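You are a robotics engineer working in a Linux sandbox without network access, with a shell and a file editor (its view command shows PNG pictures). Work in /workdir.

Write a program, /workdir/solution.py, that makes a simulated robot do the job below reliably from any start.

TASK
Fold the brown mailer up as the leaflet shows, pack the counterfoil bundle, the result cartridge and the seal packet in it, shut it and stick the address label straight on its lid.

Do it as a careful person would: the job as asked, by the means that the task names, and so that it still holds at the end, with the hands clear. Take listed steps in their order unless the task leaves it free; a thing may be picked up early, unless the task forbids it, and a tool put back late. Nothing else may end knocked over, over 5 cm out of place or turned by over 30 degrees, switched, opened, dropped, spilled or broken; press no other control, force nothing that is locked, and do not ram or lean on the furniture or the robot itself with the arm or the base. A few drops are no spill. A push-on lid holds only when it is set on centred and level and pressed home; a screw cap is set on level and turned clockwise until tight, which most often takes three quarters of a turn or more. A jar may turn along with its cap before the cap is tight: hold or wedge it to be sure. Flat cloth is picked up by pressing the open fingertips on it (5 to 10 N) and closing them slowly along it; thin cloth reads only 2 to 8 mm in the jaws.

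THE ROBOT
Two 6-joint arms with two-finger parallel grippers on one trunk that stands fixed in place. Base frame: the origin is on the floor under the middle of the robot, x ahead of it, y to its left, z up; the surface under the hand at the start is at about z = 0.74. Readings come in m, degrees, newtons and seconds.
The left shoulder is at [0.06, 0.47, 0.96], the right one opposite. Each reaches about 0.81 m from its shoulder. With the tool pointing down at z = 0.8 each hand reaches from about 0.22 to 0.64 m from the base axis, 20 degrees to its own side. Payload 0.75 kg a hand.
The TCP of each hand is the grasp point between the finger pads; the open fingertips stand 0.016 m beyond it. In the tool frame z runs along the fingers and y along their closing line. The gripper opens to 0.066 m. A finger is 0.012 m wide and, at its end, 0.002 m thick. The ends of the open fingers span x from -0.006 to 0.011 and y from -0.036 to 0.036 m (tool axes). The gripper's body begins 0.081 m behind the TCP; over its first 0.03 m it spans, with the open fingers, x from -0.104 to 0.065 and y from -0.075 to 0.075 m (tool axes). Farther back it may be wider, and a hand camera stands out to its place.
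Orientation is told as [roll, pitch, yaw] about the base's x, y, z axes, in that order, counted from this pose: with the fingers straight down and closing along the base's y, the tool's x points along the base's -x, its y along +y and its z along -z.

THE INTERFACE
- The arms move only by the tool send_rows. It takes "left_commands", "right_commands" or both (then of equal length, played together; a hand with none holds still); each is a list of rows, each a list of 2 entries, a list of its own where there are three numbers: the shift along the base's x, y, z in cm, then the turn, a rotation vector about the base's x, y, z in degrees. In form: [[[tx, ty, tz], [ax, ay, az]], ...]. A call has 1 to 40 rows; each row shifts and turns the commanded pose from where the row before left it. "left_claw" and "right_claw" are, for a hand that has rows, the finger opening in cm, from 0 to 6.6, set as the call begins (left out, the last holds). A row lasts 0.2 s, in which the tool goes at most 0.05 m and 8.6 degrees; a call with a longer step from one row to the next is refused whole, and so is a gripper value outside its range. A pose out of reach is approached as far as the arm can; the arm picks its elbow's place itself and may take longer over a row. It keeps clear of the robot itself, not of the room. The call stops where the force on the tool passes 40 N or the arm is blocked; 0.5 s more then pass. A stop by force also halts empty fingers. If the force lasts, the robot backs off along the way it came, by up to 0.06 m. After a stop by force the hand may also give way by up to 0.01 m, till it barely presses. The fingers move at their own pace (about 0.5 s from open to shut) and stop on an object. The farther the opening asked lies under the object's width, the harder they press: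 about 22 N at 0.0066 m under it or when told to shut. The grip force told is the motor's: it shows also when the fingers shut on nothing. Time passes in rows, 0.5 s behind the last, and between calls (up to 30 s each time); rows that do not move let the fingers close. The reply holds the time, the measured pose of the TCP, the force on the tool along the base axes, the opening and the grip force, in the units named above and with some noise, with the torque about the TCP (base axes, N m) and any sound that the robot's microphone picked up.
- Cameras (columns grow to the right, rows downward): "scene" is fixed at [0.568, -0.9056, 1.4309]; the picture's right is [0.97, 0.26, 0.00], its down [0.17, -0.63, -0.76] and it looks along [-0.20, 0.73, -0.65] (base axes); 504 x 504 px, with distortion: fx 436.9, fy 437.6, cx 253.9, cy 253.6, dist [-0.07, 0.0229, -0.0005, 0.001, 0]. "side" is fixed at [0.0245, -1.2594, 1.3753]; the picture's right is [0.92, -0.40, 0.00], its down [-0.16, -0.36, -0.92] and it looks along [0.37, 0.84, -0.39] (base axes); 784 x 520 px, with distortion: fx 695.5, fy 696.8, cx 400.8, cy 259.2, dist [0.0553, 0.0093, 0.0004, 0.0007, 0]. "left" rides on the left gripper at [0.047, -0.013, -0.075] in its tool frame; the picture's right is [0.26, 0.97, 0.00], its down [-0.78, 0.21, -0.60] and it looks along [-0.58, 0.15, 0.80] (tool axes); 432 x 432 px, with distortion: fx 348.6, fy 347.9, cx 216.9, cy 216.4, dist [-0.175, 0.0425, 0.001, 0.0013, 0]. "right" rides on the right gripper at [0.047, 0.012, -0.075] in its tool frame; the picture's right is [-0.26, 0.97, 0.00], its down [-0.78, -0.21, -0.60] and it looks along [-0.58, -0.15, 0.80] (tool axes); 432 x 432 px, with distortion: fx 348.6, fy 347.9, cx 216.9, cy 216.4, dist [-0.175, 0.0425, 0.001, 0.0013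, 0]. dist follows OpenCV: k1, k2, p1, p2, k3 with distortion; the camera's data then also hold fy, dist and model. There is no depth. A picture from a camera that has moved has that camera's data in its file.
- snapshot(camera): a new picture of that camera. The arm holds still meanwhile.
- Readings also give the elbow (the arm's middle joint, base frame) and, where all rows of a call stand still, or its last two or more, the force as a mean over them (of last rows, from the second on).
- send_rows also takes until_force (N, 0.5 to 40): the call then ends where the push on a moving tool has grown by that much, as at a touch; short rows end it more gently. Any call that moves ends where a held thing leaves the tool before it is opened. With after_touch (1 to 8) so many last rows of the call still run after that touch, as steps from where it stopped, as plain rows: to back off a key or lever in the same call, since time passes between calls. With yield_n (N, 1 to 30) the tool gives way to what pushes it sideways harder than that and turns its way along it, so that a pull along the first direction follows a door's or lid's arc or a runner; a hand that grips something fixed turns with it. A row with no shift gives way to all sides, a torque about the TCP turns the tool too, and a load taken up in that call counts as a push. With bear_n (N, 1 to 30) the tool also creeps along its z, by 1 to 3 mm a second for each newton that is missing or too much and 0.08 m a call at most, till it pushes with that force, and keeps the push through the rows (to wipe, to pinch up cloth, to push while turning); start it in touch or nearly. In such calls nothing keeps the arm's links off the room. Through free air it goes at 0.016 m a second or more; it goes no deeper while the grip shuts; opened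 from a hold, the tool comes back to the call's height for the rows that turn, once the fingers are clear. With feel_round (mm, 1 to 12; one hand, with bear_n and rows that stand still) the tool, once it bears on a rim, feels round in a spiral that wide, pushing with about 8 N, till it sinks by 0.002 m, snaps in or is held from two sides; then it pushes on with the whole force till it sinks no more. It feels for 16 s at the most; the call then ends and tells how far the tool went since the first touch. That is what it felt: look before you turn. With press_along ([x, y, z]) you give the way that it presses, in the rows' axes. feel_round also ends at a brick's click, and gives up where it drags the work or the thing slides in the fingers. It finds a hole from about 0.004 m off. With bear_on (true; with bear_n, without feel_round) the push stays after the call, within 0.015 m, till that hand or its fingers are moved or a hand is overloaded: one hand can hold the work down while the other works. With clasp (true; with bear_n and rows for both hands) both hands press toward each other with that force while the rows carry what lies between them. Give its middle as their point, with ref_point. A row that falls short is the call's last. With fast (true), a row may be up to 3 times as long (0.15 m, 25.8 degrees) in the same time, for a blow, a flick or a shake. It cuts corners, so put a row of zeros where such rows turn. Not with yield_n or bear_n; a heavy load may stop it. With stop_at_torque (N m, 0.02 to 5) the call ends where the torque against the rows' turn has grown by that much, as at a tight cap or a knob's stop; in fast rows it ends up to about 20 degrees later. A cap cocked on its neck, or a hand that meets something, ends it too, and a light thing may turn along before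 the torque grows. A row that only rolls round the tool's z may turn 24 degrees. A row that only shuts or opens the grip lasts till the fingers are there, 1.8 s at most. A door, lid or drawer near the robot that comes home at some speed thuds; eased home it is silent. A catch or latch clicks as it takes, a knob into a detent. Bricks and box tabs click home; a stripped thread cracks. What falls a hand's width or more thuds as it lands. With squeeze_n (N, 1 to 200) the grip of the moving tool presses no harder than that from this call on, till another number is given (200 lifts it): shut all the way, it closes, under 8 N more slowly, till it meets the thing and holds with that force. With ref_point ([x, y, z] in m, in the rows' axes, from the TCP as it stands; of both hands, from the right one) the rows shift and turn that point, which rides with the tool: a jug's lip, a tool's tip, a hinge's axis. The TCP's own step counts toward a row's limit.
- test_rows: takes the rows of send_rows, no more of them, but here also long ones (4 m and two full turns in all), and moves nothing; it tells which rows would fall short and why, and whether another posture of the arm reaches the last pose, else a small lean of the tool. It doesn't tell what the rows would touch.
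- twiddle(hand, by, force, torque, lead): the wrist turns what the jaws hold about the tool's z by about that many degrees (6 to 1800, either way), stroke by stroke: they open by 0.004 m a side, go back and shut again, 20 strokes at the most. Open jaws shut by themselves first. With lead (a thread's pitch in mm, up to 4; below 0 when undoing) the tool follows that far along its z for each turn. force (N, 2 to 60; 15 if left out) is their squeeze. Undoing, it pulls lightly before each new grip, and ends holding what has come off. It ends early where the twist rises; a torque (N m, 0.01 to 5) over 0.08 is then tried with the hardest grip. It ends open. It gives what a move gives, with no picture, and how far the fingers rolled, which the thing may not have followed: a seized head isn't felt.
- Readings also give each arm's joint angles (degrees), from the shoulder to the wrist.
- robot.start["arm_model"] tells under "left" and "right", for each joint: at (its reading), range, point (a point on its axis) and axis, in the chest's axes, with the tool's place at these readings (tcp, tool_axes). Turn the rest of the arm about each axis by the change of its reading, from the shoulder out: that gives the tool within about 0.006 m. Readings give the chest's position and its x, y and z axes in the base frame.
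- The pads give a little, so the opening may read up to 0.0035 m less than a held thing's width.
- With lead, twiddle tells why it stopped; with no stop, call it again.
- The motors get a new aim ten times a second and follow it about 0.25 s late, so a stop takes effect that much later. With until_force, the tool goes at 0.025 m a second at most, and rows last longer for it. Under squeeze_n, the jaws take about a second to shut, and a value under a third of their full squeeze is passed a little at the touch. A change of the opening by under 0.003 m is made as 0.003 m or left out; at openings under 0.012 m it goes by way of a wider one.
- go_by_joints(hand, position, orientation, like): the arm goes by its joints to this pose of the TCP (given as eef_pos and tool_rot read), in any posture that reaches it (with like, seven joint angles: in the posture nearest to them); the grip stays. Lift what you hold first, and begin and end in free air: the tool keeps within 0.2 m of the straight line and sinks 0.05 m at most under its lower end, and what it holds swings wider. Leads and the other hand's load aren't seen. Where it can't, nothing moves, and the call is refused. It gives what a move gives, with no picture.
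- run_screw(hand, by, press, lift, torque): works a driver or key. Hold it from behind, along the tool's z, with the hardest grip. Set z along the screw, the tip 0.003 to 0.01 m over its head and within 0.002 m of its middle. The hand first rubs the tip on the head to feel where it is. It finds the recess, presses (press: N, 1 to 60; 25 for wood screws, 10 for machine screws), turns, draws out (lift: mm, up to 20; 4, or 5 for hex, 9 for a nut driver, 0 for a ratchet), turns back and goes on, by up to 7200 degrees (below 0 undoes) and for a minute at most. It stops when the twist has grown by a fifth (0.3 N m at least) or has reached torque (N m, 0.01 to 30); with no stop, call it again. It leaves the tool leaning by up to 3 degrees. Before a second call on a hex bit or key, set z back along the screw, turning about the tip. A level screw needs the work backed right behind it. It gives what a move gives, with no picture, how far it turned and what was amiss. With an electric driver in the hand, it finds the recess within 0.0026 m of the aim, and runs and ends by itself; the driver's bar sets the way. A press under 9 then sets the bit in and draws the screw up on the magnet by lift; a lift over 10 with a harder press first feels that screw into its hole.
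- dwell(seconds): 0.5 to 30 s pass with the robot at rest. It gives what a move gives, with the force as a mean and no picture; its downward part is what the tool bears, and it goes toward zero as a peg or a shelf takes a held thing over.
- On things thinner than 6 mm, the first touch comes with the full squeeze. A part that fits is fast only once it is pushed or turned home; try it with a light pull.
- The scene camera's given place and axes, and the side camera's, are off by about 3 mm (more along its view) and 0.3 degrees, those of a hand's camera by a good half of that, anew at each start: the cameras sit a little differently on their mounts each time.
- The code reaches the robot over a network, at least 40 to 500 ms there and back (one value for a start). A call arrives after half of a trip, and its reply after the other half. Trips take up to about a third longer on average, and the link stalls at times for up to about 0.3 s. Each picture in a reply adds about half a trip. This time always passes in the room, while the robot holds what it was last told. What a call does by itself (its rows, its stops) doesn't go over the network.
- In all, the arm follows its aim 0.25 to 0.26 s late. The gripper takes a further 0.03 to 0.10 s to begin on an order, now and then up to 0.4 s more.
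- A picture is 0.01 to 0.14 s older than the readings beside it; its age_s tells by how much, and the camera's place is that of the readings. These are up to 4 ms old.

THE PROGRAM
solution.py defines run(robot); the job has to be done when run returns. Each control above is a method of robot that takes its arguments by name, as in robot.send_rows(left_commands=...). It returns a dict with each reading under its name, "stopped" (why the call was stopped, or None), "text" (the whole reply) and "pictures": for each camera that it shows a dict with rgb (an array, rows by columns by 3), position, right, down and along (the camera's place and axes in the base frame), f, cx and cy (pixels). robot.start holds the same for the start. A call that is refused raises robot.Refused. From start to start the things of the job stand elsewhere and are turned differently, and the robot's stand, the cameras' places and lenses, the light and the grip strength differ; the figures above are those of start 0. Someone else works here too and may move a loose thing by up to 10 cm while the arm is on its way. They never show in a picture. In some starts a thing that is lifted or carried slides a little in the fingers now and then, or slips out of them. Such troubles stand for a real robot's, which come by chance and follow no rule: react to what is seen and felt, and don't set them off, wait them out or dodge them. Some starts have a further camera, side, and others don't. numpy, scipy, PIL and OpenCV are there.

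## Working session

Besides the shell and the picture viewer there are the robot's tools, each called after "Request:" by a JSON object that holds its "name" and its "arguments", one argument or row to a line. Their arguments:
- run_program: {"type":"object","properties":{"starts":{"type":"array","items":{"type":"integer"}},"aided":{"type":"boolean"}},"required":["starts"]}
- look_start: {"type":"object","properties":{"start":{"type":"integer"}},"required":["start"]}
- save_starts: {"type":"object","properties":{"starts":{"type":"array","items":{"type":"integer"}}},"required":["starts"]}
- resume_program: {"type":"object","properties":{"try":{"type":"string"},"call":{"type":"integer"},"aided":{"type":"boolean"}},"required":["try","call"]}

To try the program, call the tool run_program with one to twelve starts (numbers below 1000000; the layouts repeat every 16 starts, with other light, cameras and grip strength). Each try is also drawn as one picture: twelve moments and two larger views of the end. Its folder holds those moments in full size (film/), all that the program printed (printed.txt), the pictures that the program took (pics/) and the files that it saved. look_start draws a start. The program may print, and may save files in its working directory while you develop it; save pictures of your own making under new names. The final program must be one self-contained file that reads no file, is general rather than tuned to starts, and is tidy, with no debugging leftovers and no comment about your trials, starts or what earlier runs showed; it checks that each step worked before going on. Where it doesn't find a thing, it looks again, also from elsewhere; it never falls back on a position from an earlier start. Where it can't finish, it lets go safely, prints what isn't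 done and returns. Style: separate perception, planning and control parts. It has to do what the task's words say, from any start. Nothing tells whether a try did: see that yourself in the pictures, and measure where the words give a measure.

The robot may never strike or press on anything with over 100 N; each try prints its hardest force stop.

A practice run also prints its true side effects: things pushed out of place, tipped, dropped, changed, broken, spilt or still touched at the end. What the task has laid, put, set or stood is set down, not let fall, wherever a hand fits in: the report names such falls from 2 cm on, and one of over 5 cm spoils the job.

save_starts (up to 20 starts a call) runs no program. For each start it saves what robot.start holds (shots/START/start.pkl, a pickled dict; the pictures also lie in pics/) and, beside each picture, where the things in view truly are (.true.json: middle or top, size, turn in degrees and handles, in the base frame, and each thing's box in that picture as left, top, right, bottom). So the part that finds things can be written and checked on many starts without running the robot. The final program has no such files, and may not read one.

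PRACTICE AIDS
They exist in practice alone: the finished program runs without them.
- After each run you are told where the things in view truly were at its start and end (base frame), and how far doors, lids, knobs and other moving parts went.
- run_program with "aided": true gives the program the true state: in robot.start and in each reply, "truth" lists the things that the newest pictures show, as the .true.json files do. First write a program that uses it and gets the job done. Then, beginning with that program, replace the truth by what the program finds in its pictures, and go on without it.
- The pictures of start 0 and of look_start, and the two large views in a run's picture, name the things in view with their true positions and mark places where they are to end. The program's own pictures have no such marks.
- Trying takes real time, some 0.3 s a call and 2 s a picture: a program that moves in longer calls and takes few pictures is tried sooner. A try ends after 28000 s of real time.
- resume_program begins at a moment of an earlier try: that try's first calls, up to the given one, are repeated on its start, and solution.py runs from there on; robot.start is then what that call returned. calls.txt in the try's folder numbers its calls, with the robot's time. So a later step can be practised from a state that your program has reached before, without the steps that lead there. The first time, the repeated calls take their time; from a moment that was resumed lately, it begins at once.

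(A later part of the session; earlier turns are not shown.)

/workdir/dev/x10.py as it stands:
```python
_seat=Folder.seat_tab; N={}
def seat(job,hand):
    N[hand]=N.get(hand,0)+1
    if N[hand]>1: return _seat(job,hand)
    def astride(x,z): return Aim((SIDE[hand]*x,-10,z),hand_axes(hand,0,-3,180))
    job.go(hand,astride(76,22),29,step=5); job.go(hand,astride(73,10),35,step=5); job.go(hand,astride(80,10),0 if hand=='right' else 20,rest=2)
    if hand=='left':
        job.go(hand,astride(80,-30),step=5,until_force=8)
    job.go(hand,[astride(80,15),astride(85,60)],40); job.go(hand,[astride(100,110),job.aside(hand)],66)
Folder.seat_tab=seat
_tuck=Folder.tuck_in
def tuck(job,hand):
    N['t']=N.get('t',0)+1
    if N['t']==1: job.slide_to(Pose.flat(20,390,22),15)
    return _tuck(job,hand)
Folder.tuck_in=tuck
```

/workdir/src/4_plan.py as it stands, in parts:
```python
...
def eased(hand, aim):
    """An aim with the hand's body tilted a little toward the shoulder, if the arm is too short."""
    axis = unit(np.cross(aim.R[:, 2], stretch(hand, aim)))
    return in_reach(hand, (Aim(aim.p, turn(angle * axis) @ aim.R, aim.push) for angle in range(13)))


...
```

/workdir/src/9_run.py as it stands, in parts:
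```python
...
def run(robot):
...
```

```bash
cd /workdir
W=125 ./st 073 fold_right pack_things | grep -v -e 'seat_tab.*| t[0-9.]* d[0-9.]*$' | cut -c1-125 | sed -E 's/ e-?[0-9]+,-?[0-9]+,-?[0-9]+ F/ F/g' | awk 'NR>10'
```

```text
238 roll_side |R 71,-5,29 F4,-3,3 w36 | riw=45
239 roll_side |R 75,-6,27 F4,-3,3 w27 | riw=57 box=-1,376,-1
240 seat |R 75,-8,24 F4,-3,3 w30 | t99.1 d34.1
241 seat |R 73,-8,11 F5,-4,3 w35 | t98.8 d33.0
242 seat |R 84,-8,12 F-5,6,-2 w8 | riw=111 rwt=69 bw=88 box=-3,378,0 t69.4 d6.6
243 seat |R 88,-11,59 F-5,3,-3 w40 | riw=109 t69.6 d8.3
244 seat |R 172,-28,130 F-4,5,-2 w66 | t69.6 d8.3
246  SEE ag0.91 err -2.5,-0.0,-0.2 fw~89 bw~88 lfe~89 lbe~92 low~29 lwt~4 rfe~89 rbe~92 row~75 rwt~54 riw~45
248 roll_side |R 66,-19,58 F8,-5,3 w66 | box=-4,376,-2
249 roll_side |R 67,-7,46 F5,-5,2 w58 | lbe=92 riw=63 row=81 rwt=58 box=-6,376,-2
250 roll_side |R 68,-5,38 F6,-4,2 w52 | riw=69
251 roll_side |R 70,-5,31 F5,-5,3 w43 | riw=75 row=86 rwt=64
252 roll_side |R 73,-6,28 F5,-4,2 w34 | riw=80 row=88 rwt=69
253 roll_side |R 78,-7,25 F4,-4,1 w25 | riw=87 rwt=75
254 seat_tab |R 76,-8,22 F5,-4,2 w29 | riw=85 t75.1 d29.2
256 seat_tab |R 84,-6,10 F-10,5,-4 w8 | riw=111 row=90 rwt=69 bw=90 box=-9,379,-2 t69.2 d6.4
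257 seat_tab |R 82,-5,16 F-7,5,-4 w15 | riw=106 box=-7,378,-2 t69.7 d10.9
259 seat_tab |R 83,-9,4 F4,-3,1 w9 | riw=104 rwt=76 box=-4,376,-2 t76.1 d6.4
   !! ['stopped in row 4 (right hand): the held thing left the tool; the commanded pose is now the measured one']
261 seat_tab |R 84,-9,4 F-2,2,-4 w9 | box=-3,378,-2 t76.0 d6.4
269 seat_tab |R 83,-18,80 F6,-5,0 w0 | riw=102 t76.7 d7.7
270 seat_tab |R 81,-17,68 F-2,1,17 w0 | riw=86 rwt=93 t93.4 d7.7
   !! ['heard: click']
== fold_left at call 271
273  SEE ag0.84 err -2.8,1.7,-0.0 fw~87 bw~91 row~90 rwt~94 riw~86
277 let_go |L -85,21,43 F-2,-2,1 w2 | box=-2,380,-3
278 let_go |L -85,22,44 F-2,-2,2 w26 | lbe=89
281  SEE ag0.89 err 1.6,0.1,0.2 fw~89 bw~89
283 roll_side |L -81,-9,112 F-4,-3,2 w16 | liw=11 low=90 lwt=11
284 roll_side |L -84,-9,90 F-1,0,6 w16 | liw=15 lwt=17
285 roll_side |L -80,-9,79 F-6,-4,3 w35 | liw=17 lwt=39
286 roll_side |L -76,-9,72 F-5,-4,4 w45 | lwt=52
287 roll_side |L -68,-8,58 F-4,-4,3 w56 | lwt=71
288 roll_side |L -65,-6,47 F-4,-3,2 w59 | liw=15 lwt=87
289 roll_side |L -66,-6,38 F-4,-3,5 w52 | liw=17 lwt=99
290 roll_side |L -70,-5,31 F-4,-3,4 w43 | liw=33
291 roll_side |L -74,-8,26 F-4,-4,3 w35 | liw=48 box=0,381,-3
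292 roll_side |L -78,-8,25 F-5,-3,3 w26 | liw=59
293 seat |L -77,-10,22 F-5,-4,4 w29 | t98.5 d33.2
294 seat |L -74,-10,8 F-4,-4,3 w34 | t98.2 d32.3
295 seat |L -81,-10,9 F6,4,-4 w21 | lfe=89 liw=88 lwt=80 t80.3 d19.9
296 seat |L -81,-9,7 F-1,-1,1 w21 | t79.8 d19.7
   !! ['stopped in row 3 (left hand): the force on the tool changed by as much as was asked; the commanded pose now li']
298 withdraw |L -81,-10,7 F3,2,0 w35 | liw=82
299 withdraw |L -79,-12,27 F6,4,-3 w35 | liw=75 low=88 lwt=78
300 withdraw |L -80,-14,124 F2,1,-3 w35 | liw=49 lwt=57
307  SEE ag0.88 err 0.8,-0.5,0.8 low~48 lwt~51 liw~45
308 roll_side |L -140,-34,68 F0,1,3 w66 | low=51
309 roll_side |L -71,-21,58 F-8,-5,4 w66 | low=90 box=2,380,-2
310 roll_side |L -69,-15,46 F-5,-5,2 w58 | liw=51 low=83 lwt=61 box=4,383,-3
311 roll_side |L -70,-13,39 F-5,-4,2 w53 | liw=57 lwt=67
312 roll_side |L -72,-13,32 F-4,-3,2 w43 | liw=63 low=86 lwt=74
313 roll_side |L -75,-14,28 F-4,-4,1 w35 | liw=69 low=88 lwt=78
314 roll_side |L -80,-15,26 F-3,-2,3 w27 | liw=74 lwt=86
317 seat_tab |L -86,-14,10 F6,6,-4 w8 | liw=110 low=90 lwt=70 t69.6 d6.4
319 seat_tab |L -87,-13,9 F-1,-1,5 w9 | liw=102 lwt=78 box=2,380,-3 t77.9 d6.5
321 seat_tab |L -87,-13,9 F1,1,11 w9 | liw=100 lwt=80 t80.1 d6.6
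   !! ['heard: click']
325 seat_tab |L -85,-21,68 F2,3,16 w0 | liw=85 lwt=94 t94.2 d7.8
327 let_go |R 84,22,44 F0,0,-4 w9 | box=-2,377,-2
== pack_things at call 329
```

```bash
cd /workdir && W=170 ./st 073 flaps | head -80; wc -l src/*.py
```

```text
== flaps at call 392
396  SEE ag0.80 err -0.4,1.1,0.1 
401  SEE ag0.76 err -1.0,0.1,0.3 l~2 tf~-5
403 bend_tuck |R -28,-19,152 e4,7,-3 F-1,1,6 w66 | l=3 tf=119
404 bend_tuck |R 259,-18,238 e1,0,-2 F-2,5,-1 w66 | l=0 tf=59
406  SEE ag0.79 err -1.3,-0.2,0.2 tf~60
408 fold_wing |R 51,42,114 e2,-2,-6 F5,-5,2 w46 | rlw=131
409 fold_wing |R 46,42,114 e3,0,-6 F5,-4,3 w22 | rlw=150 box=-1,379,-2
410 fold_wing |R 42,48,114 e4,0,-6 F5,-4,2 w6 | rlw=172 cb=3,6,28,91,2
416  SEE ag0.82 err -0.9,0.2,0.1 rlw~172
418 fold_wing |L -54,44,117 e-2,0,-2 F-3,-5,2 w46 | llw=135
419 fold_wing |L -47,42,117 e-2,0,-2 F-5,-6,2 w22 | llw=152 box=-3,379,-4
420 fold_wing |L -47,48,118 e-6,3,-2 F-8,-7,4 w6 | llw=172
421 fold_wing |L -47,49,118 e-6,3,-2 F-8,-7,12 w6 | sp=30,2,12,90,1
422 fold_lid_fl | box=-1,380,-4
424 free_wings |L -49,36,117 e-1,-1,-2 F4,5,-5 w34 |R 48,37,115 e1,0,-5 F-4,5,-4 w34 | llw=137 rlw=135 box=-2,383,-3
425 free_wings |L -168,31,118 e0,-1,-2 F1,4,-4 w50 |R 167,33,115 e1,1,-4 F-2,6,-4 w50 | llw=100 rlw=104
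== shut at call 425
429  SEE ag0.82 err -0.7,0.5,0.1 llw~100 rlw~101
432 slide_to |L -84,-19,128 e-1,-1,-2 F1,1,-4 w12 |R 81,24,126 e3,0,-4 F0,-1,-4 w12 | box=23,388,7 cb=3,4,28,92,2 rc=-23,1,11,88,0
436  SEE ag0.87 err -2.4,0.7,0.3 
439 slide_to |L -113,0,128 e0,-2,-2 F2,1,-3 w12 |R 56,4,124 e3,-1,-6 F-1,3,-6 w12 | riw=95 rwt=84 fw=92 bw=87 box=49,398,21 tilt=17 cb=-5,5,54,91,15 rc=-26,2,31,87,17 sp=
443  SEE ag0.93 err -1.1,2.0,0.4 fw~92 tf~52
444 slide_to |L -86,1,82 e-2,0,-2 F1,0,2 w12 |R 83,2,82 e1,0,-2 F1,0,2 w12 | llw=99
446 slide_to |L -110,26,128 e-2,3,-2 F0,0,-4 w12 |R 59,9,122 e2,-2,-8 F0,0,-6 w12 | riw=94 rwt=85 fw=96 bw=83 box=51,386,26 tilt=15 cb=-39,5,48,88,15 rc=-33,5,32,86,15 sp
450  SEE ag0.86 err -0.7,1.7,0.4 fw~88
453 slide_to |L -69,96,130 e0,3,0 F0,1,-3 w12 |R 66,-4,125 e-1,-2,-5 F0,0,-5 w12 | box=59,367,57 cb=-51,-4,28,90,0
457  SEE ag0.87 err 0.0,0.9,0.1 bw~88
459 slide_to |L -85,1,73 e-2,0,-1 F-2,1,14 w10 |R 82,0,73 e-1,-1,-1 F-3,-7,16 w10 | riw=89 rwt=90
460 slide_to |L -84,-2,128 e0,-1,-2 F4,2,-5 w12 |R 81,-1,125 e-2,-3,-5 F-2,1,-4 w12 | liw=89 lwt=90 box=21,390,21 tilt=2 cb=-50,-5,81,90,2 rc=-42,-4,64,91,2 sp=20,0,62,90
EXC Failure('the mailer is lost from sight') [('f', 2271), ('shut', 2156), ('insist', 1280), ('tuck', 2300), ('slide_to', 1404), ('locating', 2255), ('locate', 1394)]
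   142 src/0_head.py
   125 src/1_model.py
   266 src/2_see.py
   101 src/3_track.py
   120 src/3b_things.py
    78 src/4_plan.py
   163 src/4b_bench.py
   239 src/5_control.py
   610 src/6_job.py
   115 src/7_pack.py
   126 src/8_label.py
   104 src/9_run.py
  2189 total
```

```bash
cd /workdir && cat src/6_job.py
```

```text
# --------------------------------------------------------------------------------------------
# The job
# --------------------------------------------------------------------------------------------

WORK_PLACE = Pose.flat(0, 395, 0)
GENTLE_GRIP = 12
LID_DOWN = 68
CURLING = (     # the fold between a side's walls, the finger's place on the inner one, tilt, slack
    (55, 28, 30, 4), (70, 33, 30, 3), (90, 40, 30, 2), (105, 45, 26, 1),
    (120, 47, 21, 0), (135, 47, 16, 0), (147, 46, 11, 0), (158, 45, 7, 0))
SURVEY_LOOKS = (((0, 12, 0), 330, 20, 400), ((0, 5, 35), 260, 150, 400), ((10, 10, 0), 90, 30, 400))
CALIBRATION_LOOKS = (((0, 0, 0), 120, 60, 270), ((40, 8, 0), 80, 0, 280),
                     ((15, 28, 0), 110, 0, 250), ((-10, 0, 90), 90, -20, 250),
                     ((10, -15, 180), 120, 60, 260))


class Worker:
    """Moves and looks, in the mailer's frame."""

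    def __init__(self, robot):
        self.rig = Rig(robot)
        self.place, self.angles, self.locked = WORK_PLACE, dict.fromkeys(PANELS, 0), set()
        self.things, self.label, self.plan = dict.fromkeys(THINGS), None, None

    def move(self, paths, opening=None, **options):
        self.rig.move({hand: [aim.within(self.place) for aim in np.ravel(path)]
                       for hand, path in paths.items()}, opening, **options)

    def go(self, hand, path, opening=None, **options):
        self.move({hand: path}, opening, **options)

    def both(self, path_of, opening=None, **options):
        self.move({hand: path_of(hand) for hand in SIDE}, opening, **options)

    def travel(self, hand, path, opening=None):
        """Moves through free air, in the bench frame; by the joints where no straight way leads."""
        arm = self.rig.arms[hand]
        for goal in path:
            straight = arm.trouble([arm.aim, goal]) < np.inf and abs(arm.reach(goal) - arm.aim_q)[3] < 100
            self.rig.move({hand: goal if straight else arm.way_by_joints(goal)}, opening,
                          rest=int(goal is path[-1]))

    def insist(self, step, *arguments, tries=3):
        for _ in range(tries):
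            try:
                if step(*arguments):
                    return
            except Stopped:
                self.withdraw()
        raise Failure(f'"{step.__name__.replace("_", " ")}" did not work in {tries} tries')

    def withdraw(self, hands=tuple(SIDE)):
        """Lets go and lifts the hands clear, as far as they are free to move."""
        for hand in hands:
            opening = min(FULL_OPENING, self.rig.arms[hand].opening + 14)
            with suppress(Failure):
                self.go(hand, self.aim(hand).shifted(ZERO), opening, squeeze_n=200)
        for hand in hands:
            aim = self.aim(hand)
            with suppress(Failure):
                if aim.p[2] < 135:
                    self.go(hand, aim.shifted(-(90 if aim.R[2, 2] > -.4 else 20) * aim.R[:, 2]), step=15)
        for hand in 2 * hands:
            with suppress(Failure):
                self.go(hand, self.above(hand), step=15)
                self.rig.anchor(hand)
                self.stand_by(hand)

    @property
    def nearer_hand(self):
        return 'right' if self.place.p[0] > -10 else 'left'

    @property
    def lid_angle(self):
        """How far the lid has come down from upright."""
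        return self.angles['back wall'] + self.angles['lid'] - 90

    def obstacles(self):
        feeder = self.label.outer(at_height(np.vstack([rim_of(FEEDER), LABEL]), 0))
        return np.vstack([PLATFORM, feeder, mailer_rims(self.angles, self.place)])

    def aim(self, hand):
        return self.rig.arms[hand].aim.within(self.place.inverse())

    def tips(self, hand):
        return self.place.inner(self.rig.arms[hand].tips.p)

    def lag(self, hand):
        """How far the fingertips are from their aim."""
        return self.tips(hand) - self.aim(hand).p

    def finger(self, hand, side):
        """Where one fingertip is, the one toward side."""
        across = self.aim(hand).R[:, 1]
        return self.tips(hand) + across * np.sign(across @ side) * self.rig.arms[hand].opening / 2

    def above(self, hand, height=125):
        arm = self.rig.arms[hand]
        return arm.lifted(arm.aim, height).within(self.place.inverse())

    def rise(self):
        self.both(lambda hand: [self.aim(hand).shifted(2 * Z), self.above(hand)])

    def way_off(self, hand, shift=110 * Z):
        return [self.aim(hand).shifted(part) for part in (2 * Z, 12 * Z, shift)]

    def creep(self, hand, way, distance):
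        """Pushes harder bit by bit, till the fingertips have gone so far; then eases a little."""
        def push(force):
            aim = self.aim(hand)
            self.go(hand, aim.shifted(ZERO, aim.push + force * way))

        way, start = np.sign(distance) * unit(way), self.tips(hand)
        for _ in range(16):
            missing = abs(distance) - (self.tips(hand) - start) @ way
            if missing < .8:
                break
            push(np.clip(missing / 4, .7, 1.8))
        push(-1)

    def look_round(self, looks):
        views = []
        for angles, x, y, distance in looks:
            self.both(lambda hand: looking_at(hand, vec(SIDE[hand] * x, y, 0),
                                              hand_axes(hand, *angles), distance),
                      FULL_OPENING, rest=1)
            views += [self.rig.view(hand) for hand in SIDE]
        return views

    def lookout(self, hand, spin=90):
        if self.angles['back wall'] > 30:
            look = looking_at(hand, vec(75 * SIDE[hand], 10, 60), hand_axes(hand, 28, 0, spin), 300)
            return look.within(Pose.flat(0, 0, np.clip(self.place.yaw, -15, 15) - self.place.yaw))
        look = looking_at(hand, vec(125 * SIDE[hand], 40, 0), hand_axes(hand, 8, 0, spin), 290)
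        inward = np.clip(self.place.p[0], -60, 60) - self.place.p[0]
        return look.shifted(inward * X).within(Pose(ZERO, self.place.R.T))

    def stand_by(self, hand):
        if norm(self.aim(hand).change_to(self.lookout(hand))) > 25:
            self.travel(hand, [aim.within(self.place) for aim in (self.above(hand), self.lookout(hand))])

    def aside(self, hand):
        return Aim((170 * SIDE[hand], -30, 130), hand_axes(hand, 10, -3, 170))

    def locate(self, hands=tuple(SIDE), unsure=()):
        """Sees where the mailer is and how it is folded, with hands that are clear of it."""
        doubts = {name: 3 for name in PANELS if abs(self.angles[name]) > 2 and name not in self.locked}
        doubts.update(dict.fromkeys(unsure, 25))
        views = []
        for spin, shift in ((90, ZERO), (50, 70 * Z), (130, 70 * Z)):
            self.move({hand: self.lookout(hand, spin).shifted(shift) for hand in hands}, FULL_OPENING, rest=1)
            for hand in hands:
                if norm(self.lag(hand)) > 6:
                    self.rig.anchor(hand)
            views += [self.rig.view(hand) for hand in hands]
            fit = MailerFit(views, self.place, self.angles, doubts)
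            if fit.near().agreement > .62 or fit.far().agreement > .62:
                self.place, self.angles = fit.place, fit.angles
                return fit
        raise Failure('the mailer is lost from sight')


class Folder(Worker):
    """Folds the flat blank into an open box."""

    def slide_to(self, goal, tolerance=7):
        """Slides the mailer over the bench under the fingertips of both hands."""
        for _ in range(6):
            self.rise()
            self.locate()
            if norm(goal.p - self.place.p) < tolerance and abs(wrapped(goal.yaw - self.place.yaw)) < tolerance / 3:
                return
            drag = ON_LID if self.lid_angle > LID_DOWN else ON_RIM if self.locked else ON_BLANK
            paths = {hand: best_drag(arm, drag, self.place, goal) for hand, arm in self.rig.arms.items()}
            self.rig.move({hand: path[:2] for hand, path in paths.items()}, 12)
            self.rig.move({hand: path[2] for hand, path in paths.items()}, step=4)
            self.rig.move({hand: path[3:] for hand, path in paths.items()}, step=8, twist=4)
        raise Failure('the mailer does not slide to the work place')

    def keep_in_place(self):
        """Lets go and looks at the mailer; slides it back if it has strayed."""
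        self.slide_to(self.plan.work_place, 30)

    def layers(self, hand):
        """How many thicknesses of card the shut fingers hold."""
        return int((self.rig.arms[hand].opening + 2) / CARD)

    def hold_base(self, hand, x, y, opening=50, tilt=15):
        """Pins the base to the bench with one hand, the other standing by."""
        spot = Aim((x * SIDE[hand], y, 5), hand_axes(hand, tilt, 0, -90))
        self.go(hand, [spot.shifted(115 * Z), spot.shifted(7 * Z)], opening)
        self.go(hand, spot.shifted(ZERO, -13 * Z), step=3)

    def lift_edge(self, hand, hinge, out, axes, length, force, angle):
        """Raises the free edge of a flat flap by pushing on it, so that a gap stays under it."""
        def at(x, z, push=ZERO):
            return finger_at(hinge + x * out + z * Z, axes, out, FULL_OPENING, push)

        holder = self.aim(OTHER[hand])
        braced = holder.shifted(ZERO, holder.push + (force - 12) * (out - .5 * Z))
        self.go(hand, [at(length + 8, 100), at(length + 8, 12)], FULL_OPENING)
        self.go(hand, at(length + 5, -2, -3 * Z), step=4)
        floor = self.lag(hand)[2] - 2
        self.move({hand: at(length - 2, floor, -force * out - 3 * Z), OTHER[hand]: braced}, step=3)
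        floor, slack = floor + self.lag(hand)[2], self.lag(hand) @ out - 2
        path, lift = [], np.interp(force, (12, 23), (1.5, 7))
        for a in (0, 1.5, 3, *np.linspace(5, angle, 12)):
            c, n = cos_sin(a)
            push = -force * (c * out + n * Z) + min(a / 15, 1) * lift * (c * Z - n * out)
            path.append(at(length * c + slack, floor + length * n, push))
        self.go(hand, path, step=5)
        self.move({hand: at(length + 10, floor + length * cos_sin(angle)[1] + 8), OTHER[hand]: holder})

    def raise_front(self):
        """Bends the front wall far over and keeps it so, till its crease has set upright."""
        hand = 'left' if self.plan.front_place.p[0] > -30 else 'right'
        hinge = vec(45 * SIDE[hand], -51.5, 0)

        def at(x, z, push=ZERO, part=0, opening=FULL_OPENING):
            axes = hand_axes(hand, 12 * part, -17 - 20 * part, 90)
            return finger_at(hinge - x * Y + z * Z, axes, -Y, opening, push)

        def under(a, force, opening=36):
            c, n = cos_sin(a)
            x, z = 65 * cos_sin(a) + 1.5 * cos_sin(a - 90) - 8 * cos_sin(max(a, 65))
            return at(x, max(0, z + 1.5), 3 * (c * Y - n * Z) + force * (c * Z + n * Y),
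                      np.interp(a, (40, 130), (0, 1)), opening)

        def wall():
            _, y, z = self.finger(hand, -Y) - hinge
            return angle_of(-y, z - 1.5) + 1.5

        self.slide_to(self.plan.front_place, 12)
        self.hold_base(OTHER[hand], 20, 58, 60, 20)
        for _ in range(8):
            self.locate([hand], ['front wall'])
            if self.angles['front wall'] > 7:
                break
            self.lift_edge(hand, hinge, -Y, hand_axes(hand, 0, -16, 90), 65, 23, 30)
        else:
            return False
        self.go(hand, [at(90, 100), at(76, 20), at(74, 1)], FULL_OPENING)
        self.go(hand, [under(a, a / 11, FULL_OPENING) for a in (7, 14, 21, 28, *range(35, 86, 10))], step=6)
        self.go(hand, under(85, 8), 36, step=8)
        self.go(hand, [under(a, a / 11) for a in range(95, 136, 10)], step=6)
        for force in np.arange(14.5, 21, .7):
            if wall() < 145:
                self.go(hand, under(wall(), force), rest=2)
        self.rig.wait(30)
        self.go(hand, [under(a, max(0, a - 90) / 4) for a in range(135, 60, -10)], step=10)
        self.rise()
        self.angles['front wall'] = 88
        self.locate(unsure=['front wall', 'left front ear', 'right front ear'])
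        return self.angles['front wall'] > 86

    def square_front(self, hand):
        """Rocks the front wall between open fingers, till it is left just short of upright."""
        def astride(y):
            return Aim((50 * SIDE[hand], y - 51.5, 55), hand_axes(hand, 16, 0, 90))

        back = -19
        for _ in range(4):
            if 85.8 < self.angles['front wall'] < 89.3:
                return
            start = astride(-62 * cos_sin(self.angles['front wall'])[0])
            self.go(hand, [start.shifted(60 * Z), start.shifted(20 * Z)], 40)
            self.go(hand, [start, *map(astride, (18, 26, 26, -10, -15, back, back, -8))], step=8)
            self.go(hand, self.above(hand), step=15)
            self.angles['front wall'] = 88
            self.locate([hand])
            back += np.clip(87.7 - self.angles['front wall'], -3, 3)

    def fold_front_ear(self, hand):
        """Sweeps an ear of the upright front wall round and squeezes it onto the wall."""
        s = SIDE[hand]

        def near(x, y, opening):
            return finger_at(vec(s * (85 + x), y - 51.5, 16), hand_axes(hand, 10, -10, 90), -Y, opening)

        def far(x, y, opening=FULL_OPENING):
            return finger_at(vec(s * (85 + x), y - 51.5, 28), hand_axes(hand, 16, 0, 90), Y, opening)

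        self.keep_in_place()
        self.hold_base(OTHER[hand], 30, 45)
        self.go(hand, [near(44, -38, 60).shifted(90 * Z), near(44, -38, 60)], 60)
        self.go(hand, [near(44, 0, 60), near(40, 18, 60)], step=8)
        self.go(hand, [near(30, 32, 20), near(15, 40, 20)], 20, step=8)
        self.go(hand, [near(64, 30, 20), far(62, 5, 20)], step=15)
        self.go(hand, far(42, 5), FULL_OPENING)
        self.go(hand, [far(35, 16), far(22, 25), far(7, 30), far(-5, 34)], step=8)
        self.go(hand, far(-16, 29, 36), 36, step=8)
        self.go(hand, far(-24, 19, 23), 23, step=8)
        self.go(hand, far(-28, 7, 9), 0, rest=3)
        caught = self.layers(hand) >= 2
        self.go(hand, far(-28, 46), FULL_OPENING)
        self.go(hand, [far(-33, 56), far(-35, 56).shifted(45 * Z)], step=10)
        self.go(hand, self.above(hand))
        self.angles.update({'front wall': 84, f'{hand} front ear': 90})
        self.locate([hand])
        self.square_front(hand)
        return caught

    def bend_ear(self, hand, hinge):
        """Gets a finger under a lifted ear and bends it right over, so that it stays upright."""
        out, axes = SIDE[hand] * X, hand_axes(hand, 25)

        def at(x, z, push=ZERO):
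            return finger_at(hinge + x * out + z * Z, axes, out, FULL_OPENING, push)

        def under(a, force=0):
            depth = np.interp(a, (10, 90), (7, 12))
            x, z = 48 * cos_sin(a) + 1.5 * cos_sin(a - 90) - depth * cos_sin(max(a, 65))
            return at(x, max(0, z + 1.5), -force * max(cos_sin(a)[0], 0) * out)

        self.go(hand, [at(58, 12), at(56, -1, -Z)]
                + [under(a, 3) for a in (7, 18, 28, 40, 55, 70, 85)], step=6)
< truncated lines 317-322 >
...ec(85 * SIDE[hand], 74, 0), f'{hand} back ear'
        beside_ear = self.angles[f'{OTHER[hand]} back ear'] > 0
        self.keep_in_place()
        self.hold_base(OTHER[hand], 70, *((4, 42) if beside_ear else (20, 50)))
        self.lift_edge(hand, hinge, SIDE[hand] * X, hand_axes(hand, 16), 48, 12, 33)
        self.bend_ear(hand, hinge)
        self.angles[ear] = 89
        self.locate([hand], [ear])
        upright = self.angles[ear] > 25
        self.angles[ear] = 89 * upright
        return upright

    def loosen_side(self, hand):
        """Bends a side's walls up a little, so that a finger fits under them later."""
        out, axes = SIDE[hand] * X, hand_axes(hand, 25)

        def at(x, z, push=ZERO):
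            return finger_at(x * out + (0, -10, max(z, -1)), axes, out, FULL_OPENING, push)

        def under(a, push=ZERO):
            return at(*side_wall_point(a, .8 * a) - 9 * cos_sin(max(65, 1.8 * a)), push)

        if not self.aim(OTHER[hand]).push.any():
            self.keep_in_place()
            self.hold_base(OTHER[hand], 30, 45)
        self.lift_edge(hand, 138.5 * out - 10 * Y, out, hand_axes(hand, 16), 85, 12, 29)
        self.go(hand, [at(233, 12), at(230, -1)]
                + [under(a, -2 * out) for a in (2, *np.linspace(5, 55, 8))], step=8)
        self.go(hand, [under(45), under(35), at(235, 70), at(235, 130)])
        self.angles.update(zip(side_panels(hand), (20, 7, 5)))
        self.locate([hand], side_panels(hand)[:1])
        return self.angles[f'{hand} outer wall'] > 10

    def raise_back(self):
        """Turns the back wall up by its pinched ears. The left hand ends holding it upright."""
        def pinch(hand, wall, out, up, lean, force):
            aims = (Aim(ear_point(hand, wall, out, up) + SIDE[hand] * out * cos_sin(tilt)[1] * X,
                        hand_axes(hand, tilt, lean, 180), -force * Z) for tilt in range(20))
            return in_reach(hand, aims, self.place, spare=10)

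        def low(hand, wall, lean, force=0):
            return pinch(hand, wall, 40, 12, lean, force)

        def high(wall, lean, force=0):
            return pinch('left', wall, 30, 44, lean, force)

        self.keep_in_place()
        self.both(lambda hand: Aim((140 * SIDE[hand], 20, 140), hand_axes(hand, 0, 0, 180)))
        self.both(lambda hand: [Aim(ear_point(hand, 0, z, 12), low(hand, 0, lean).R)
                                for z, lean in ((95, 4), (60, 9))] + [low(hand, 0, 10)], 26)
        self.rig.grip(SIDE, 0)
        if not all(map(self.layers, SIDE)):
            raise Stopped('a back ear was missed')
        self.both(lambda hand: [low(hand, wall, 10 - .97 * wall, 2 + wall / 7)
                                for wall in range(5, 46, 5)], step=3, twist=3)
        self.move({'left': low('left', 45, -33), 'right': low('right', 45, -33, 13)})
        self.rig.grip(['left'], 16)
        self.go('left', high(45, 10), step=10)
        self.rig.grip(['left'], 0)
        for wall, lean in ((53, -24), (61, -13), (70, -4)):
            self.move({'left': high(wall, 55 - wall, wall / 3 - 12), 'right': low('right', wall, lean, 13)},
                      step=3, twist=3)
        self.move({'left': high(70, -15, 16), 'right': low('right', 70, -4)})
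        self.rig.grip(['right'], 16)
        self.go('right', self.way_off('right', vec(0, -5, 70)) + [Aim((170, -20, 130), hand_axes('right', 10, -3, 170))])
        self.go('left', [high(79, -21, 16), high(88, -26, 16)], step=3, twist=3)
        self.angles['back wall'] = 82
        for unsure in (['back wall'], (), (), (), (), ()):
            self.locate(['right'], unsure)
            if abs(87 - self.angles['back wall']) < 1.7:
                return True
            self.creep('left', vec(0, -.35, -1), .8 * (87 - self.angles['back wall']))
            self.angles['back wall'] = 87
        raise Failure('the back wall does not come upright')

    def turned_to_reach(self, hand, aim_for):
        """The aim with the camera as far round toward the lid as the wrist allows."""
        for spin in range(180, 100, -2):
            q = self.rig.arms[hand].posture(aim_for(spin).within(self.place))
            if q is not None and -167 < q[5] < 100:
                break
        return aim_for(spin)

    def roll_side(self, hand):
        """Pushes an outer wall up and curls the inner wall over the ears."""
        s, y = SIDE[hand], -10

        def inner_finger(x, z, tilt, opening):
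            return self.turned_to_reach(hand, lambda spin: finger_at(
                vec(s * x, y, z), hand_axes(hand, tilt, -3, spin), -s * X, opening))

        def poke(wall):
            knee = max(15, .3 * wall)
            x, z = side_wall_point(wall, knee) - 13 * cos_sin(max(84, wall + knee))
            return inner_finger(x + 2.5, z, 30, 16)

        sprung_back = self.angles[f'{hand} wall top'] + self.angles[f'{hand} inner wall'] > 70
        if sprung_back:
            self.go(hand, [inner_finger(x, z, 38, FULL_OPENING) for x, z in ((125, 170), (120, 85))], FULL_OPENING)
            self.go(hand, [inner_finger(x, z, 38, FULL_OPENING) for x, z in ((90, 85), (38, 80))], step=8)
        else:
            self.go(hand, [inner_finger(235, 130, 30, 16), inner_finger(235, 50, 30, 16), poke(20)], 16)
            self.go(hand, [poke(wall) for wall in (30, 40, 50, 60, 70, 80, 88)], step=12)
            self.go(hand, inner_finger(*side_wall_point(89, 34, 24) + (2.5, 0), 30, 16), step=8)
        self.angles.update(zip(side_panels(hand), (50, 55, 45)))
        for knee, along, tilt, slack in CURLING[3 * sprung_back:]:
            x, z = side_wall_point(90, knee, along)
            opening = min(FULL_OPENING, (89.5 + slack - x) / cos_sin(tilt)[0])
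            self.go(hand, inner_finger(x, z, tilt, opening), opening, step=6)

    def seat_tab(self, hand):
        """Squeezes a rolled side slowly, bearing down till its tab finds the slot, and presses that home."""
        def astride(x, z, force=0):
            return Aim((SIDE[hand] * x, -10, z), hand_axes(hand, 0, -3, 180), -force * Z)

        def follow():
            self.place *= Pose((self.tips(hand)[0] - 85 * SIDE[hand]) * X)

        self.go(hand, astride(76, 22), 29, step=5)
        self.go(hand, astride(73, 10), 35, step=5)
        self.go(hand, astride(80, 10), 0, rest=2)
        follow()
        self.go(hand, astride(85, 15), 14)
        for squeeze in (3, 5, 7, 9, 11, 14, 18, 5):
            if not self.rig.clicked:
                self.go(hand, astride(85, 13, min(2 * squeeze, 9 + squeeze / 3)), 0, rest=3, squeeze_n=squeeze)
        follow()
        self.go(hand, astride(85, 7), 16, squeeze_n=200)
        self.go(hand, [astride(85, 60), astride(85, 84).shifted(-8 * Y)], 20)
        self.go(hand, astride(83.5, 84).shifted(-8 * Y), 0)
        self.go(hand, [astride(83.5, z).shifted(-8 * Y, -force * Z) for z, force in ((74, 0), (69, 3), (68, 11))],
                step=2.5, rest=3)
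        self.go(hand, self.way_off(hand, vec(0, -10, 40)) + [self.aside(hand)])

    def fold_side(self, hand):
        """Rolls a side in till its tab is heard to click home. The other hand keeps its hold."""
        hold, self.rig.clicked = self.rig.arms[OTHER[hand]].aim, False
        for _ in range(4):
            try:
                self.roll_side(hand)
                self.seat_tab(hand)
                if self.rig.clicked:
                    self.angles.update(zip(side_panels(hand), (90, 94, 85.5)))
                    self.locked.update(side_panels(hand), [f'{hand} front ear', f'{hand} back ear'])
                    return
            except Stopped:
                self.rig.move({OTHER[hand]: hold})
                self.withdraw([hand])
            self.locate([hand], side_panels(hand))
        raise Failure(f'the tab of the {hand} side does not click home')

    def hold_wall(self, hand):
        """Grips a finished side wall from above and bears down on it."""
        spot = Aim((84.5 * SIDE[hand], 20, 48), hand_axes(hand, 0, -27, 180))
        self.locate([hand])
        self.go(hand, [self.aside(hand), spot.shifted(vec(0, -15, 45)), spot], 28)
        self.rig.grip([hand], 0)
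        self.go(hand, spot.shifted(ZERO, -10 * Z))

    def let_go(self, hand):
        self.go(hand, self.aim(hand).shifted(ZERO))
        self.rig.grip([hand], 26)
        self.go(hand, [self.aim(hand).shifted(vec(0, -10, 60)), self.aside(hand)])

    def beside_lid(self, hand, x, y, z, tilt, opening):
        """The aim with the near finger so far out from a wing's hinge and before the lid's middle."""
        upright = panel_poses(self.angles)['lid'] * panel_poses({'back wall': 90})['lid'].inverse()
        return finger_at(vec(SIDE[hand] * (77 + x), 51.5 - y, z), hand_axes(hand, tilt, 0, 90), -Y,
                         opening).within(upright)

    def hold_lid(self, hand):
        """Grips the upright lid from the side, over its flat wing."""
        self.go(hand, [self.beside_lid(hand, x, 15, 120, tilt, 30)
                       for x, tilt in ((100, 70), (70, 70), (30, 72), (-16, 80))], 30)
        self.rig.grip([hand], 0)
        if not self.layers(hand):
            raise Stopped('the lid was missed')
        self.go(hand, self.aim(hand).shifted(ZERO, -8 * Z))

    def bend_tuck(self, hand, most):
        """Bends the tuck flap over the held lid, far enough to stay part way."""
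        def behind(angle, gap=0, force=0):
            flap = panel_poses({**self.angles, 'tuck flap': angle})['tuck flap']
            return finger_at(flap.outer((-30 * SIDE[hand], 263, -1.5 - gap)), hand_axes(hand, 25, 0, 90), Y,
                             FULL_OPENING, force * flap.R[:, 2])

        start = behind(self.angles['tuck flap'], 12)
        self.go(hand, [self.above(hand, 250), start.shifted(40 * Z), start])
        self.go(hand, [behind(a, 0, 4) for a in np.linspace(self.angles['tuck flap'], most, 9)], step=7)
        self.go(hand, [behind(a, 3) for a in np.linspace(most - 12, 45, 4)]
                + [start.shifted(vec(0, -30, 25)), self.lookout(hand).shifted(110 * Z)], step=15)

    def fold_wing(self, hand):
        """Sweeps a wing round and squeezes it onto the lid."""
        def at(x, y, opening=46):
            return self.beside_lid(hand, x, y, 120, 70, opening)

        self.go(hand, [at(100, -22), at(75, -22), at(46, -22)], 46)
        self.go(hand, [at(*r * cos_sin(a) + 2.5 * cos_sin(a - 90))
                       for a, r in ((0, 47), (20, 47), (40, 45), (60, 42), (80, 39), (100, 38), (120, 39), (135, 40))], step=6)
        self.go(hand, at(-33, 18, 22), 22)
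        self.go(hand, at(-38, 7, 9), 0, rest=2)
        self.go(hand, self.aim(hand).shifted(ZERO, -6 * Z))
        if self.layers(hand) not in (2, 3):
            raise Stopped('a wing of the lid was missed')
        self.angles[f'{hand} lid wing'] = 172

    def free_wings(self):
        def at(hand, x, y, opening):
            return self.beside_lid(hand, x, y, 120, 70, opening)

        self.both(lambda hand: at(hand, -38, 7, 9))
        self.both(lambda hand: at(hand, -30, 26, 34), 34)
        self.both(lambda hand: [at(hand, x, y, 50) for x, y in ((-14, 38), (20, 40), (90, 40))], 50, step=10)

    def fold_lid_flaps(self, first):
        """Creases the tuck flap and both wings; one hand holds the lid while the other works."""
        second = OTHER[first]
        self.angles[f'{first} lid wing'] = min(100, self.angles[f'{first} lid wing'])
        self.keep_in_place()
        if self.angles[f'{first} lid wing'] > 50:
            self.fold_wing(first)
        else:
            self.hold_lid(second)
            for most in (106, 118, 130):
                self.locate([first], ['lid', 'tuck flap'])
                if self.angles['tuck flap'] > 45:
                    break
                self.bend_tuck(first, most)
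                self.angles['tuck flap'] = 58
            self.fold_wing(first)
            self.go(second, self.aim(second).shifted(ZERO))
            self.rig.grip([second], 30)
            self.go(second, [self.beside_lid(second, x, 15, 120, 71, 30) for x in (30, 80)])
        self.locate([second], ['lid'])
        self.fold_wing(second)
        self.rig.wait(1)
        self.free_wings()
        self.angles.update({'left lid wing': 100, 'right lid wing': 100})
        return True

    def bear_on_wall(self, hand):
        """Holds the box down by the top of a side wall, clear of the lid."""
        s = SIDE[hand]
        spot = Aim((84 * s, -2, 72), hand_axes(hand, 62, 0, 90))
        self.go(hand, [spot.shifted(vec(60 * s, 0, 25)), spot.shifted(8 * Z)], 56)
        self.go(hand, spot.shifted(ZERO, -10 * Z), step=3)

    def tuck_in(self, hand):
        """Brings the lid down by the fold of its tuck flap, which is bent to pass the front wall."""
        def over_fold(lid, bend, opening=None):
            poses = panel_poses({'back wall': 90, 'lid': lid, 'tuck flap': bend})
            lean = 3 - .48 * lid
            near, across = poses['tuck flap'].outer((5 * SIDE[hand], 252, -1.5)), turn(-lean * X) @ Y
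            opening = opening or -(poses['lid'].inner(near)[2] + 1.5) / (across @ poses['lid'].R[:, 2])
            return finger_at(near, hand_axes(hand, 22, lean, 90), -Y, opening, -4 * Z), opening

        self.locate(unsure=['lid', 'tuck flap'])
        self.keep_in_place()
        self.bear_on_wall(OTHER[hand])
        self.locate([hand], ['lid', 'tuck flap'])
        lid, bend = self.lid_angle, self.angles['tuck flap']
        start = over_fold(lid, bend - 15, 52)[0]
        self.go(hand, [self.above(hand, 235), start.shifted(vec(100 * SIDE[hand], 0, 45)), start.shifted(30 * Z)], 52)
        self.go(hand, [start, over_fold(1.2 * lid, bend + 15, 52)[0], over_fold(1.33 * lid, 110, 52)[0]], step=8)
        for pose in ((1.33 * lid + 3, 112), (22, 112), (38, 115), (50, 118), (58, 117), (68, 106)):
            if pose[0] > 1.33 * lid:
                self.go(hand, *over_fold(*pose), step=4)
        self.rig.grip([hand], 58)
        self.go(hand, self.aim(hand).shifted(vec(0, -25, 60)), step=10)
        self.go(OTHER[hand], self.way_off(OTHER[hand], vec(-80 * SIDE[hand], 0, 40)))
        self.angles.update({'lid': 66, 'tuck flap': 100})
        self.locate(unsure=['lid', 'tuck flap'])
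        return self.lid_angle > 52 and self.angles['tuck flap'] > 82

    def press_lid(self, hand):
        def on_lid(lid, gap=0, force=0):
            pose = panel_poses({'back wall': 90, 'lid': lid})['lid']
            return Aim(pose.outer((0, 196, -1.5 - gap)), hand_axes(hand, 0, -10, 180), -force * Z)

        lid = self.lid_angle
        self.go(hand, [on_lid(lid, 12).shifted(vec(100 * SIDE[hand], 0, 40)), on_lid(lid, 12)], 50)
        self.go(hand, [on_lid(lid), on_lid(lid + 3, 0, 6), on_lid(90, 0, 12)], step=4, rest=2)
        down = self.tips(hand)[2] < 71
        self.go(hand, self.way_off(hand, 70 * Z))
        self.angles.update({'lid': 90, 'tuck flap': 90})
        self.locate(unsure=['lid'])
        return down and self.lid_angle > LID_DOWN
```

```bash
cd /workdir && sed -n 314,324p src/6_job.py; cat src/4_plan.py src/9_run.py; cat dev/x10.py
```

```text
        self.go(hand, [at(58, 12), at(56, -1, -Z)]
                + [under(a, 3) for a in (7, 18, 28, 40, 55, 70, 85)], step=6)
        self.go(hand, [under(a) for a in np.linspace(97, 176, 8)], step=12)
        self.go(hand, [under(a) for a in np.linspace(161, 65, 6)], step=20)
        self.go(hand, self.way_off(hand, 10 * out + 50 * Z))

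    def fold_back_ear(self, hand):
        hinge, ear = vec(85 * SIDE[hand], 74, 0), f'{hand} back ear'
        beside_ear = self.angles[f'{OTHER[hand]} back ear'] > 0
        self.keep_in_place()
# --------------------------------------------------------------------------------------------
# Planning: hand orientations and fingertip paths
# --------------------------------------------------------------------------------------------

FINGERS_DOWN = np.array([[0, -1, 0], [-1, 0, 0], [0, 0, -1.]])


class Aim(Pose):
    """Where the fingertips are to be, and the force with which they push there."""

    def __init__(self, p, R, push=ZERO):
        super().__init__(p, R)
        self.push = np.asarray(push, float)

    def within(self, frame):
        return Aim(frame.outer(self.p), frame.R @ self.R, frame.R @ self.push)

    def shifted(self, shift, push=ZERO):
        return Aim(self.p + shift, self.R, push)


def hand_axes(hand, tilt=0, lean=0, spin=0):
    """Fingers down and closing along x, the camera on the near side. Then the camera is spun
    outward and round, and the hand's body tilted to its own side and leaned ahead."""
    s = SIDE[hand]
    return turn(-lean * X) @ turn(s * tilt * Y) @ turn(s * spin * Z) @ FINGERS_DOWN


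def finger_at(point, axes, side, opening, push=ZERO):
    """The aim that puts one fingertip, the one toward side, at a point."""
    across = axes[:, 1] * np.sign(axes[:, 1] @ side)
    return Aim(point - across * opening / 2, axes, push)


def in_reach(hand, aims, frame=Pose(ZERO), spare=0):
    """The first of these aims, given in a frame, that the arm reaches with some length to spare."""
    return min(aims, key=lambda aim: max(FULL_STRETCH - spare, norm(stretch(hand, aim.within(frame)))))


def eased(hand, aim):
    """An aim with the hand's body tilted a little toward the shoulder, if the arm is too short."""
    axis = unit(np.cross(aim.R[:, 2], stretch(hand, aim)))
    return in_reach(hand, (Aim(aim.p, turn(angle * axis) @ aim.R, aim.push) for angle in range(13)))


def looking_at(hand, point, axes, distance):
    """The aim from which the hand's camera has a point in the middle of its picture."""
    s = SIDE[hand]
    return Aim(point - axes @ (distance * unit((-.58, -.15 * s, .8)) + (43, 12 * s, -91)), axes)


def label_pinch(back, z, pitch, yaw):
    """The right hand's aim, in the label's frame, so far behind and over its pinch on the label."""
    pinch = Pose.flat(0, -28 - abs(yaw) / 20, yaw)
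    return Aim((0, -back, z), hand_axes('right', 0, pitch - 90, 90)).within(pinch)


def peeling_path(label, pitch, yaw):
    """Four aims up to the pinch on a label's free end, then those that lift it off."""
    way_in = ((25, 110), (38, 40), (20 + abs(yaw) / 5, 1), (0, 0))
    way_out = ((1, 6), (5, 16), (12, 32), (22, 55), (25, 110))
    return ([label_pinch(back, z, pitch, yaw).within(label) for back, z in way_in]
            + [label_pinch(0, z, pitch, yaw).shifted(-back * Y).within(label) for back, z in way_out])


def side_wall_point(outer, knee, along=63.5):
    """Place (x, z) on the outside of the right inner wall, for the outer wall's angle and the
    sum of the two folds between the walls."""
    return (vec(88, 1.5) + 65 * cos_sin(outer) + 7 * cos_sin(outer + knee / 2)
            + along * cos_sin(outer + knee) + 1.5 * cos_sin(outer + knee - 90))


def ear_point(hand, wall, out, up):
    """A point on an upright ear of the back wall: so far out from that wall, and so far up it."""
    c, n = cos_sin(wall)
    return vec(85 * SIDE[hand], 51.5 + up * c - out * n, 1.5 + up * n + out * c)




class Job(Folder, Packer, Labeller):
    """The steps in their order, each tried again till it is seen to have worked."""

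    def survey(self):
        """Calibrates the arms on the flat blank, finds everything and plans the bench."""
        self.place = WORK_PLACE
        views = self.look_round(SURVEY_LOOKS + CALIBRATION_LOOKS) + [self.rig.view('scene')]
        blank = self.rig.calibration.see_blank(views)
        if not blank:
            return False
        self.place = blank
        self.things = {thing: find_thing(thing, views) for thing in THINGS}
        self.both(self.lookout)
        self.label = self.search_label(views[1:4:2] + views[-1:])
        covered = cells_within(blank.outer(at_height(BLANK, 0)),
                               *(self.search(thing).outer(footprint(thing, 12)) for thing in THINGS))
        self.plan = BenchPlan(bare_bench(views, covered), self.label, blank)
        return True

    def recalibrate(self):
        self.rig.calibration.see_blank(self.look_round(CALIBRATION_LOOKS))

    def make_room(self):
        for hand in SIDE:
            self.rig.anchor(hand)
        self.insist(self.survey)
        for thing in sorted(THINGS, key=lambda thing: -abs(self.things[thing].p[0])):
            if self.plan.in_the_way(thing, self.things[thing]):
                self.insist(self.park, thing, tries=6)

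    def set_out(self):
        for stop in self.plan.route[:-1]:
            self.slide_to(stop, 20)
        self.slide_to(self.plan.front_place)
        self.recalibrate()

    def fold_front(self):
        self.insist(self.raise_front)
        self.slide_to(self.plan.work_place)

    def fold_ears(self):
        for hand in SIDE:
            self.insist(self.fold_back_ear, hand)
        for hand in reversed(SIDE):
            self.insist(self.fold_front_ear, hand)
            self.insist(self.loosen_side, hand)

    def fold_back(self):
        self.insist(self.raise_back)

    def fold_right(self):
        self.fold_side('right')

    def fold_left(self):
        self.hold_wall('right')
        self.let_go('left')
        self.locate(['left'])
        self.fold_side('left')
        self.let_go('right')

    def pack_things(self):
        for thing in THINGS:
            self.insist(self.pack, thing, tries=7)

    def flaps(self):
        self.insist(self.fold_lid_flaps, self.nearer_hand)

    def shut(self):
        self.insist(self.tuck_in, self.nearer_hand)
        self.insist(self.press_lid, self.nearer_hand)

    def address(self):
        self.insist(self.stick_label, tries=4)
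        self.insist(self.smooth_label, tries=2)

    def steps(self):
        return [(self.make_room, 'making room on the bench'),
                (self.set_out, 'laying out the blank'),
                (self.fold_front, 'raising the front wall'),
                (self.fold_ears, 'turning the ears in'),
                (self.fold_back, 'raising the back wall'),
                (self.fold_right, 'rolling the right side in'),
                (self.fold_left, 'rolling the left side in'),
                (self.pack_things, 'packing the three things'),
                (self.flaps, 'folding the flaps of the lid'),
                (self.shut, 'shutting the lid'),
                (self.address, 'sticking on the address label')]


def run(robot):
    job = Job(robot)
    steps = job.steps()
    try:
        while steps:
            steps[0][0]()
            steps.pop(0)
        print('The mailer is folded, packed, shut and labelled.')
    except (Failure, robot.Refused) as trouble:
        print(f'Gave up because {trouble}. Not done:', ', '.join(name for _, name in steps))
    finally:
        with suppress(robot.Refused):
            job.withdraw()
_seat=Folder.seat_tab; N={}
def seat(job,hand):
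    N[hand]=N.get(hand,0)+1
    if N[hand]>1: return _seat(job,hand)
    def astride(x,z): return Aim((SIDE[hand]*x,-10,z),hand_axes(hand,0,-3,180))
    job.go(hand,astride(76,22),29,step=5); job.go(hand,astride(73,10),35,step=5); job.go(hand,astride(80,10),0 if hand=='right' else 20,rest=2)
    if hand=='left':
        job.go(hand,astride(80,-30),step=5,until_force=8)
    job.go(hand,[astride(80,15),astride(85,60)],40); job.go(hand,[astride(100,110),job.aside(hand)],66)
Folder.seat_tab=seat
_tuck=Folder.tuck_in
def tuck(job,hand):
    N['t']=N.get('t',0)+1
    if N['t']==1: job.slide_to(Pose.flat(20,390,22),15)
    return _tuck(job,hand)
Folder.tuck_in=tuck
```

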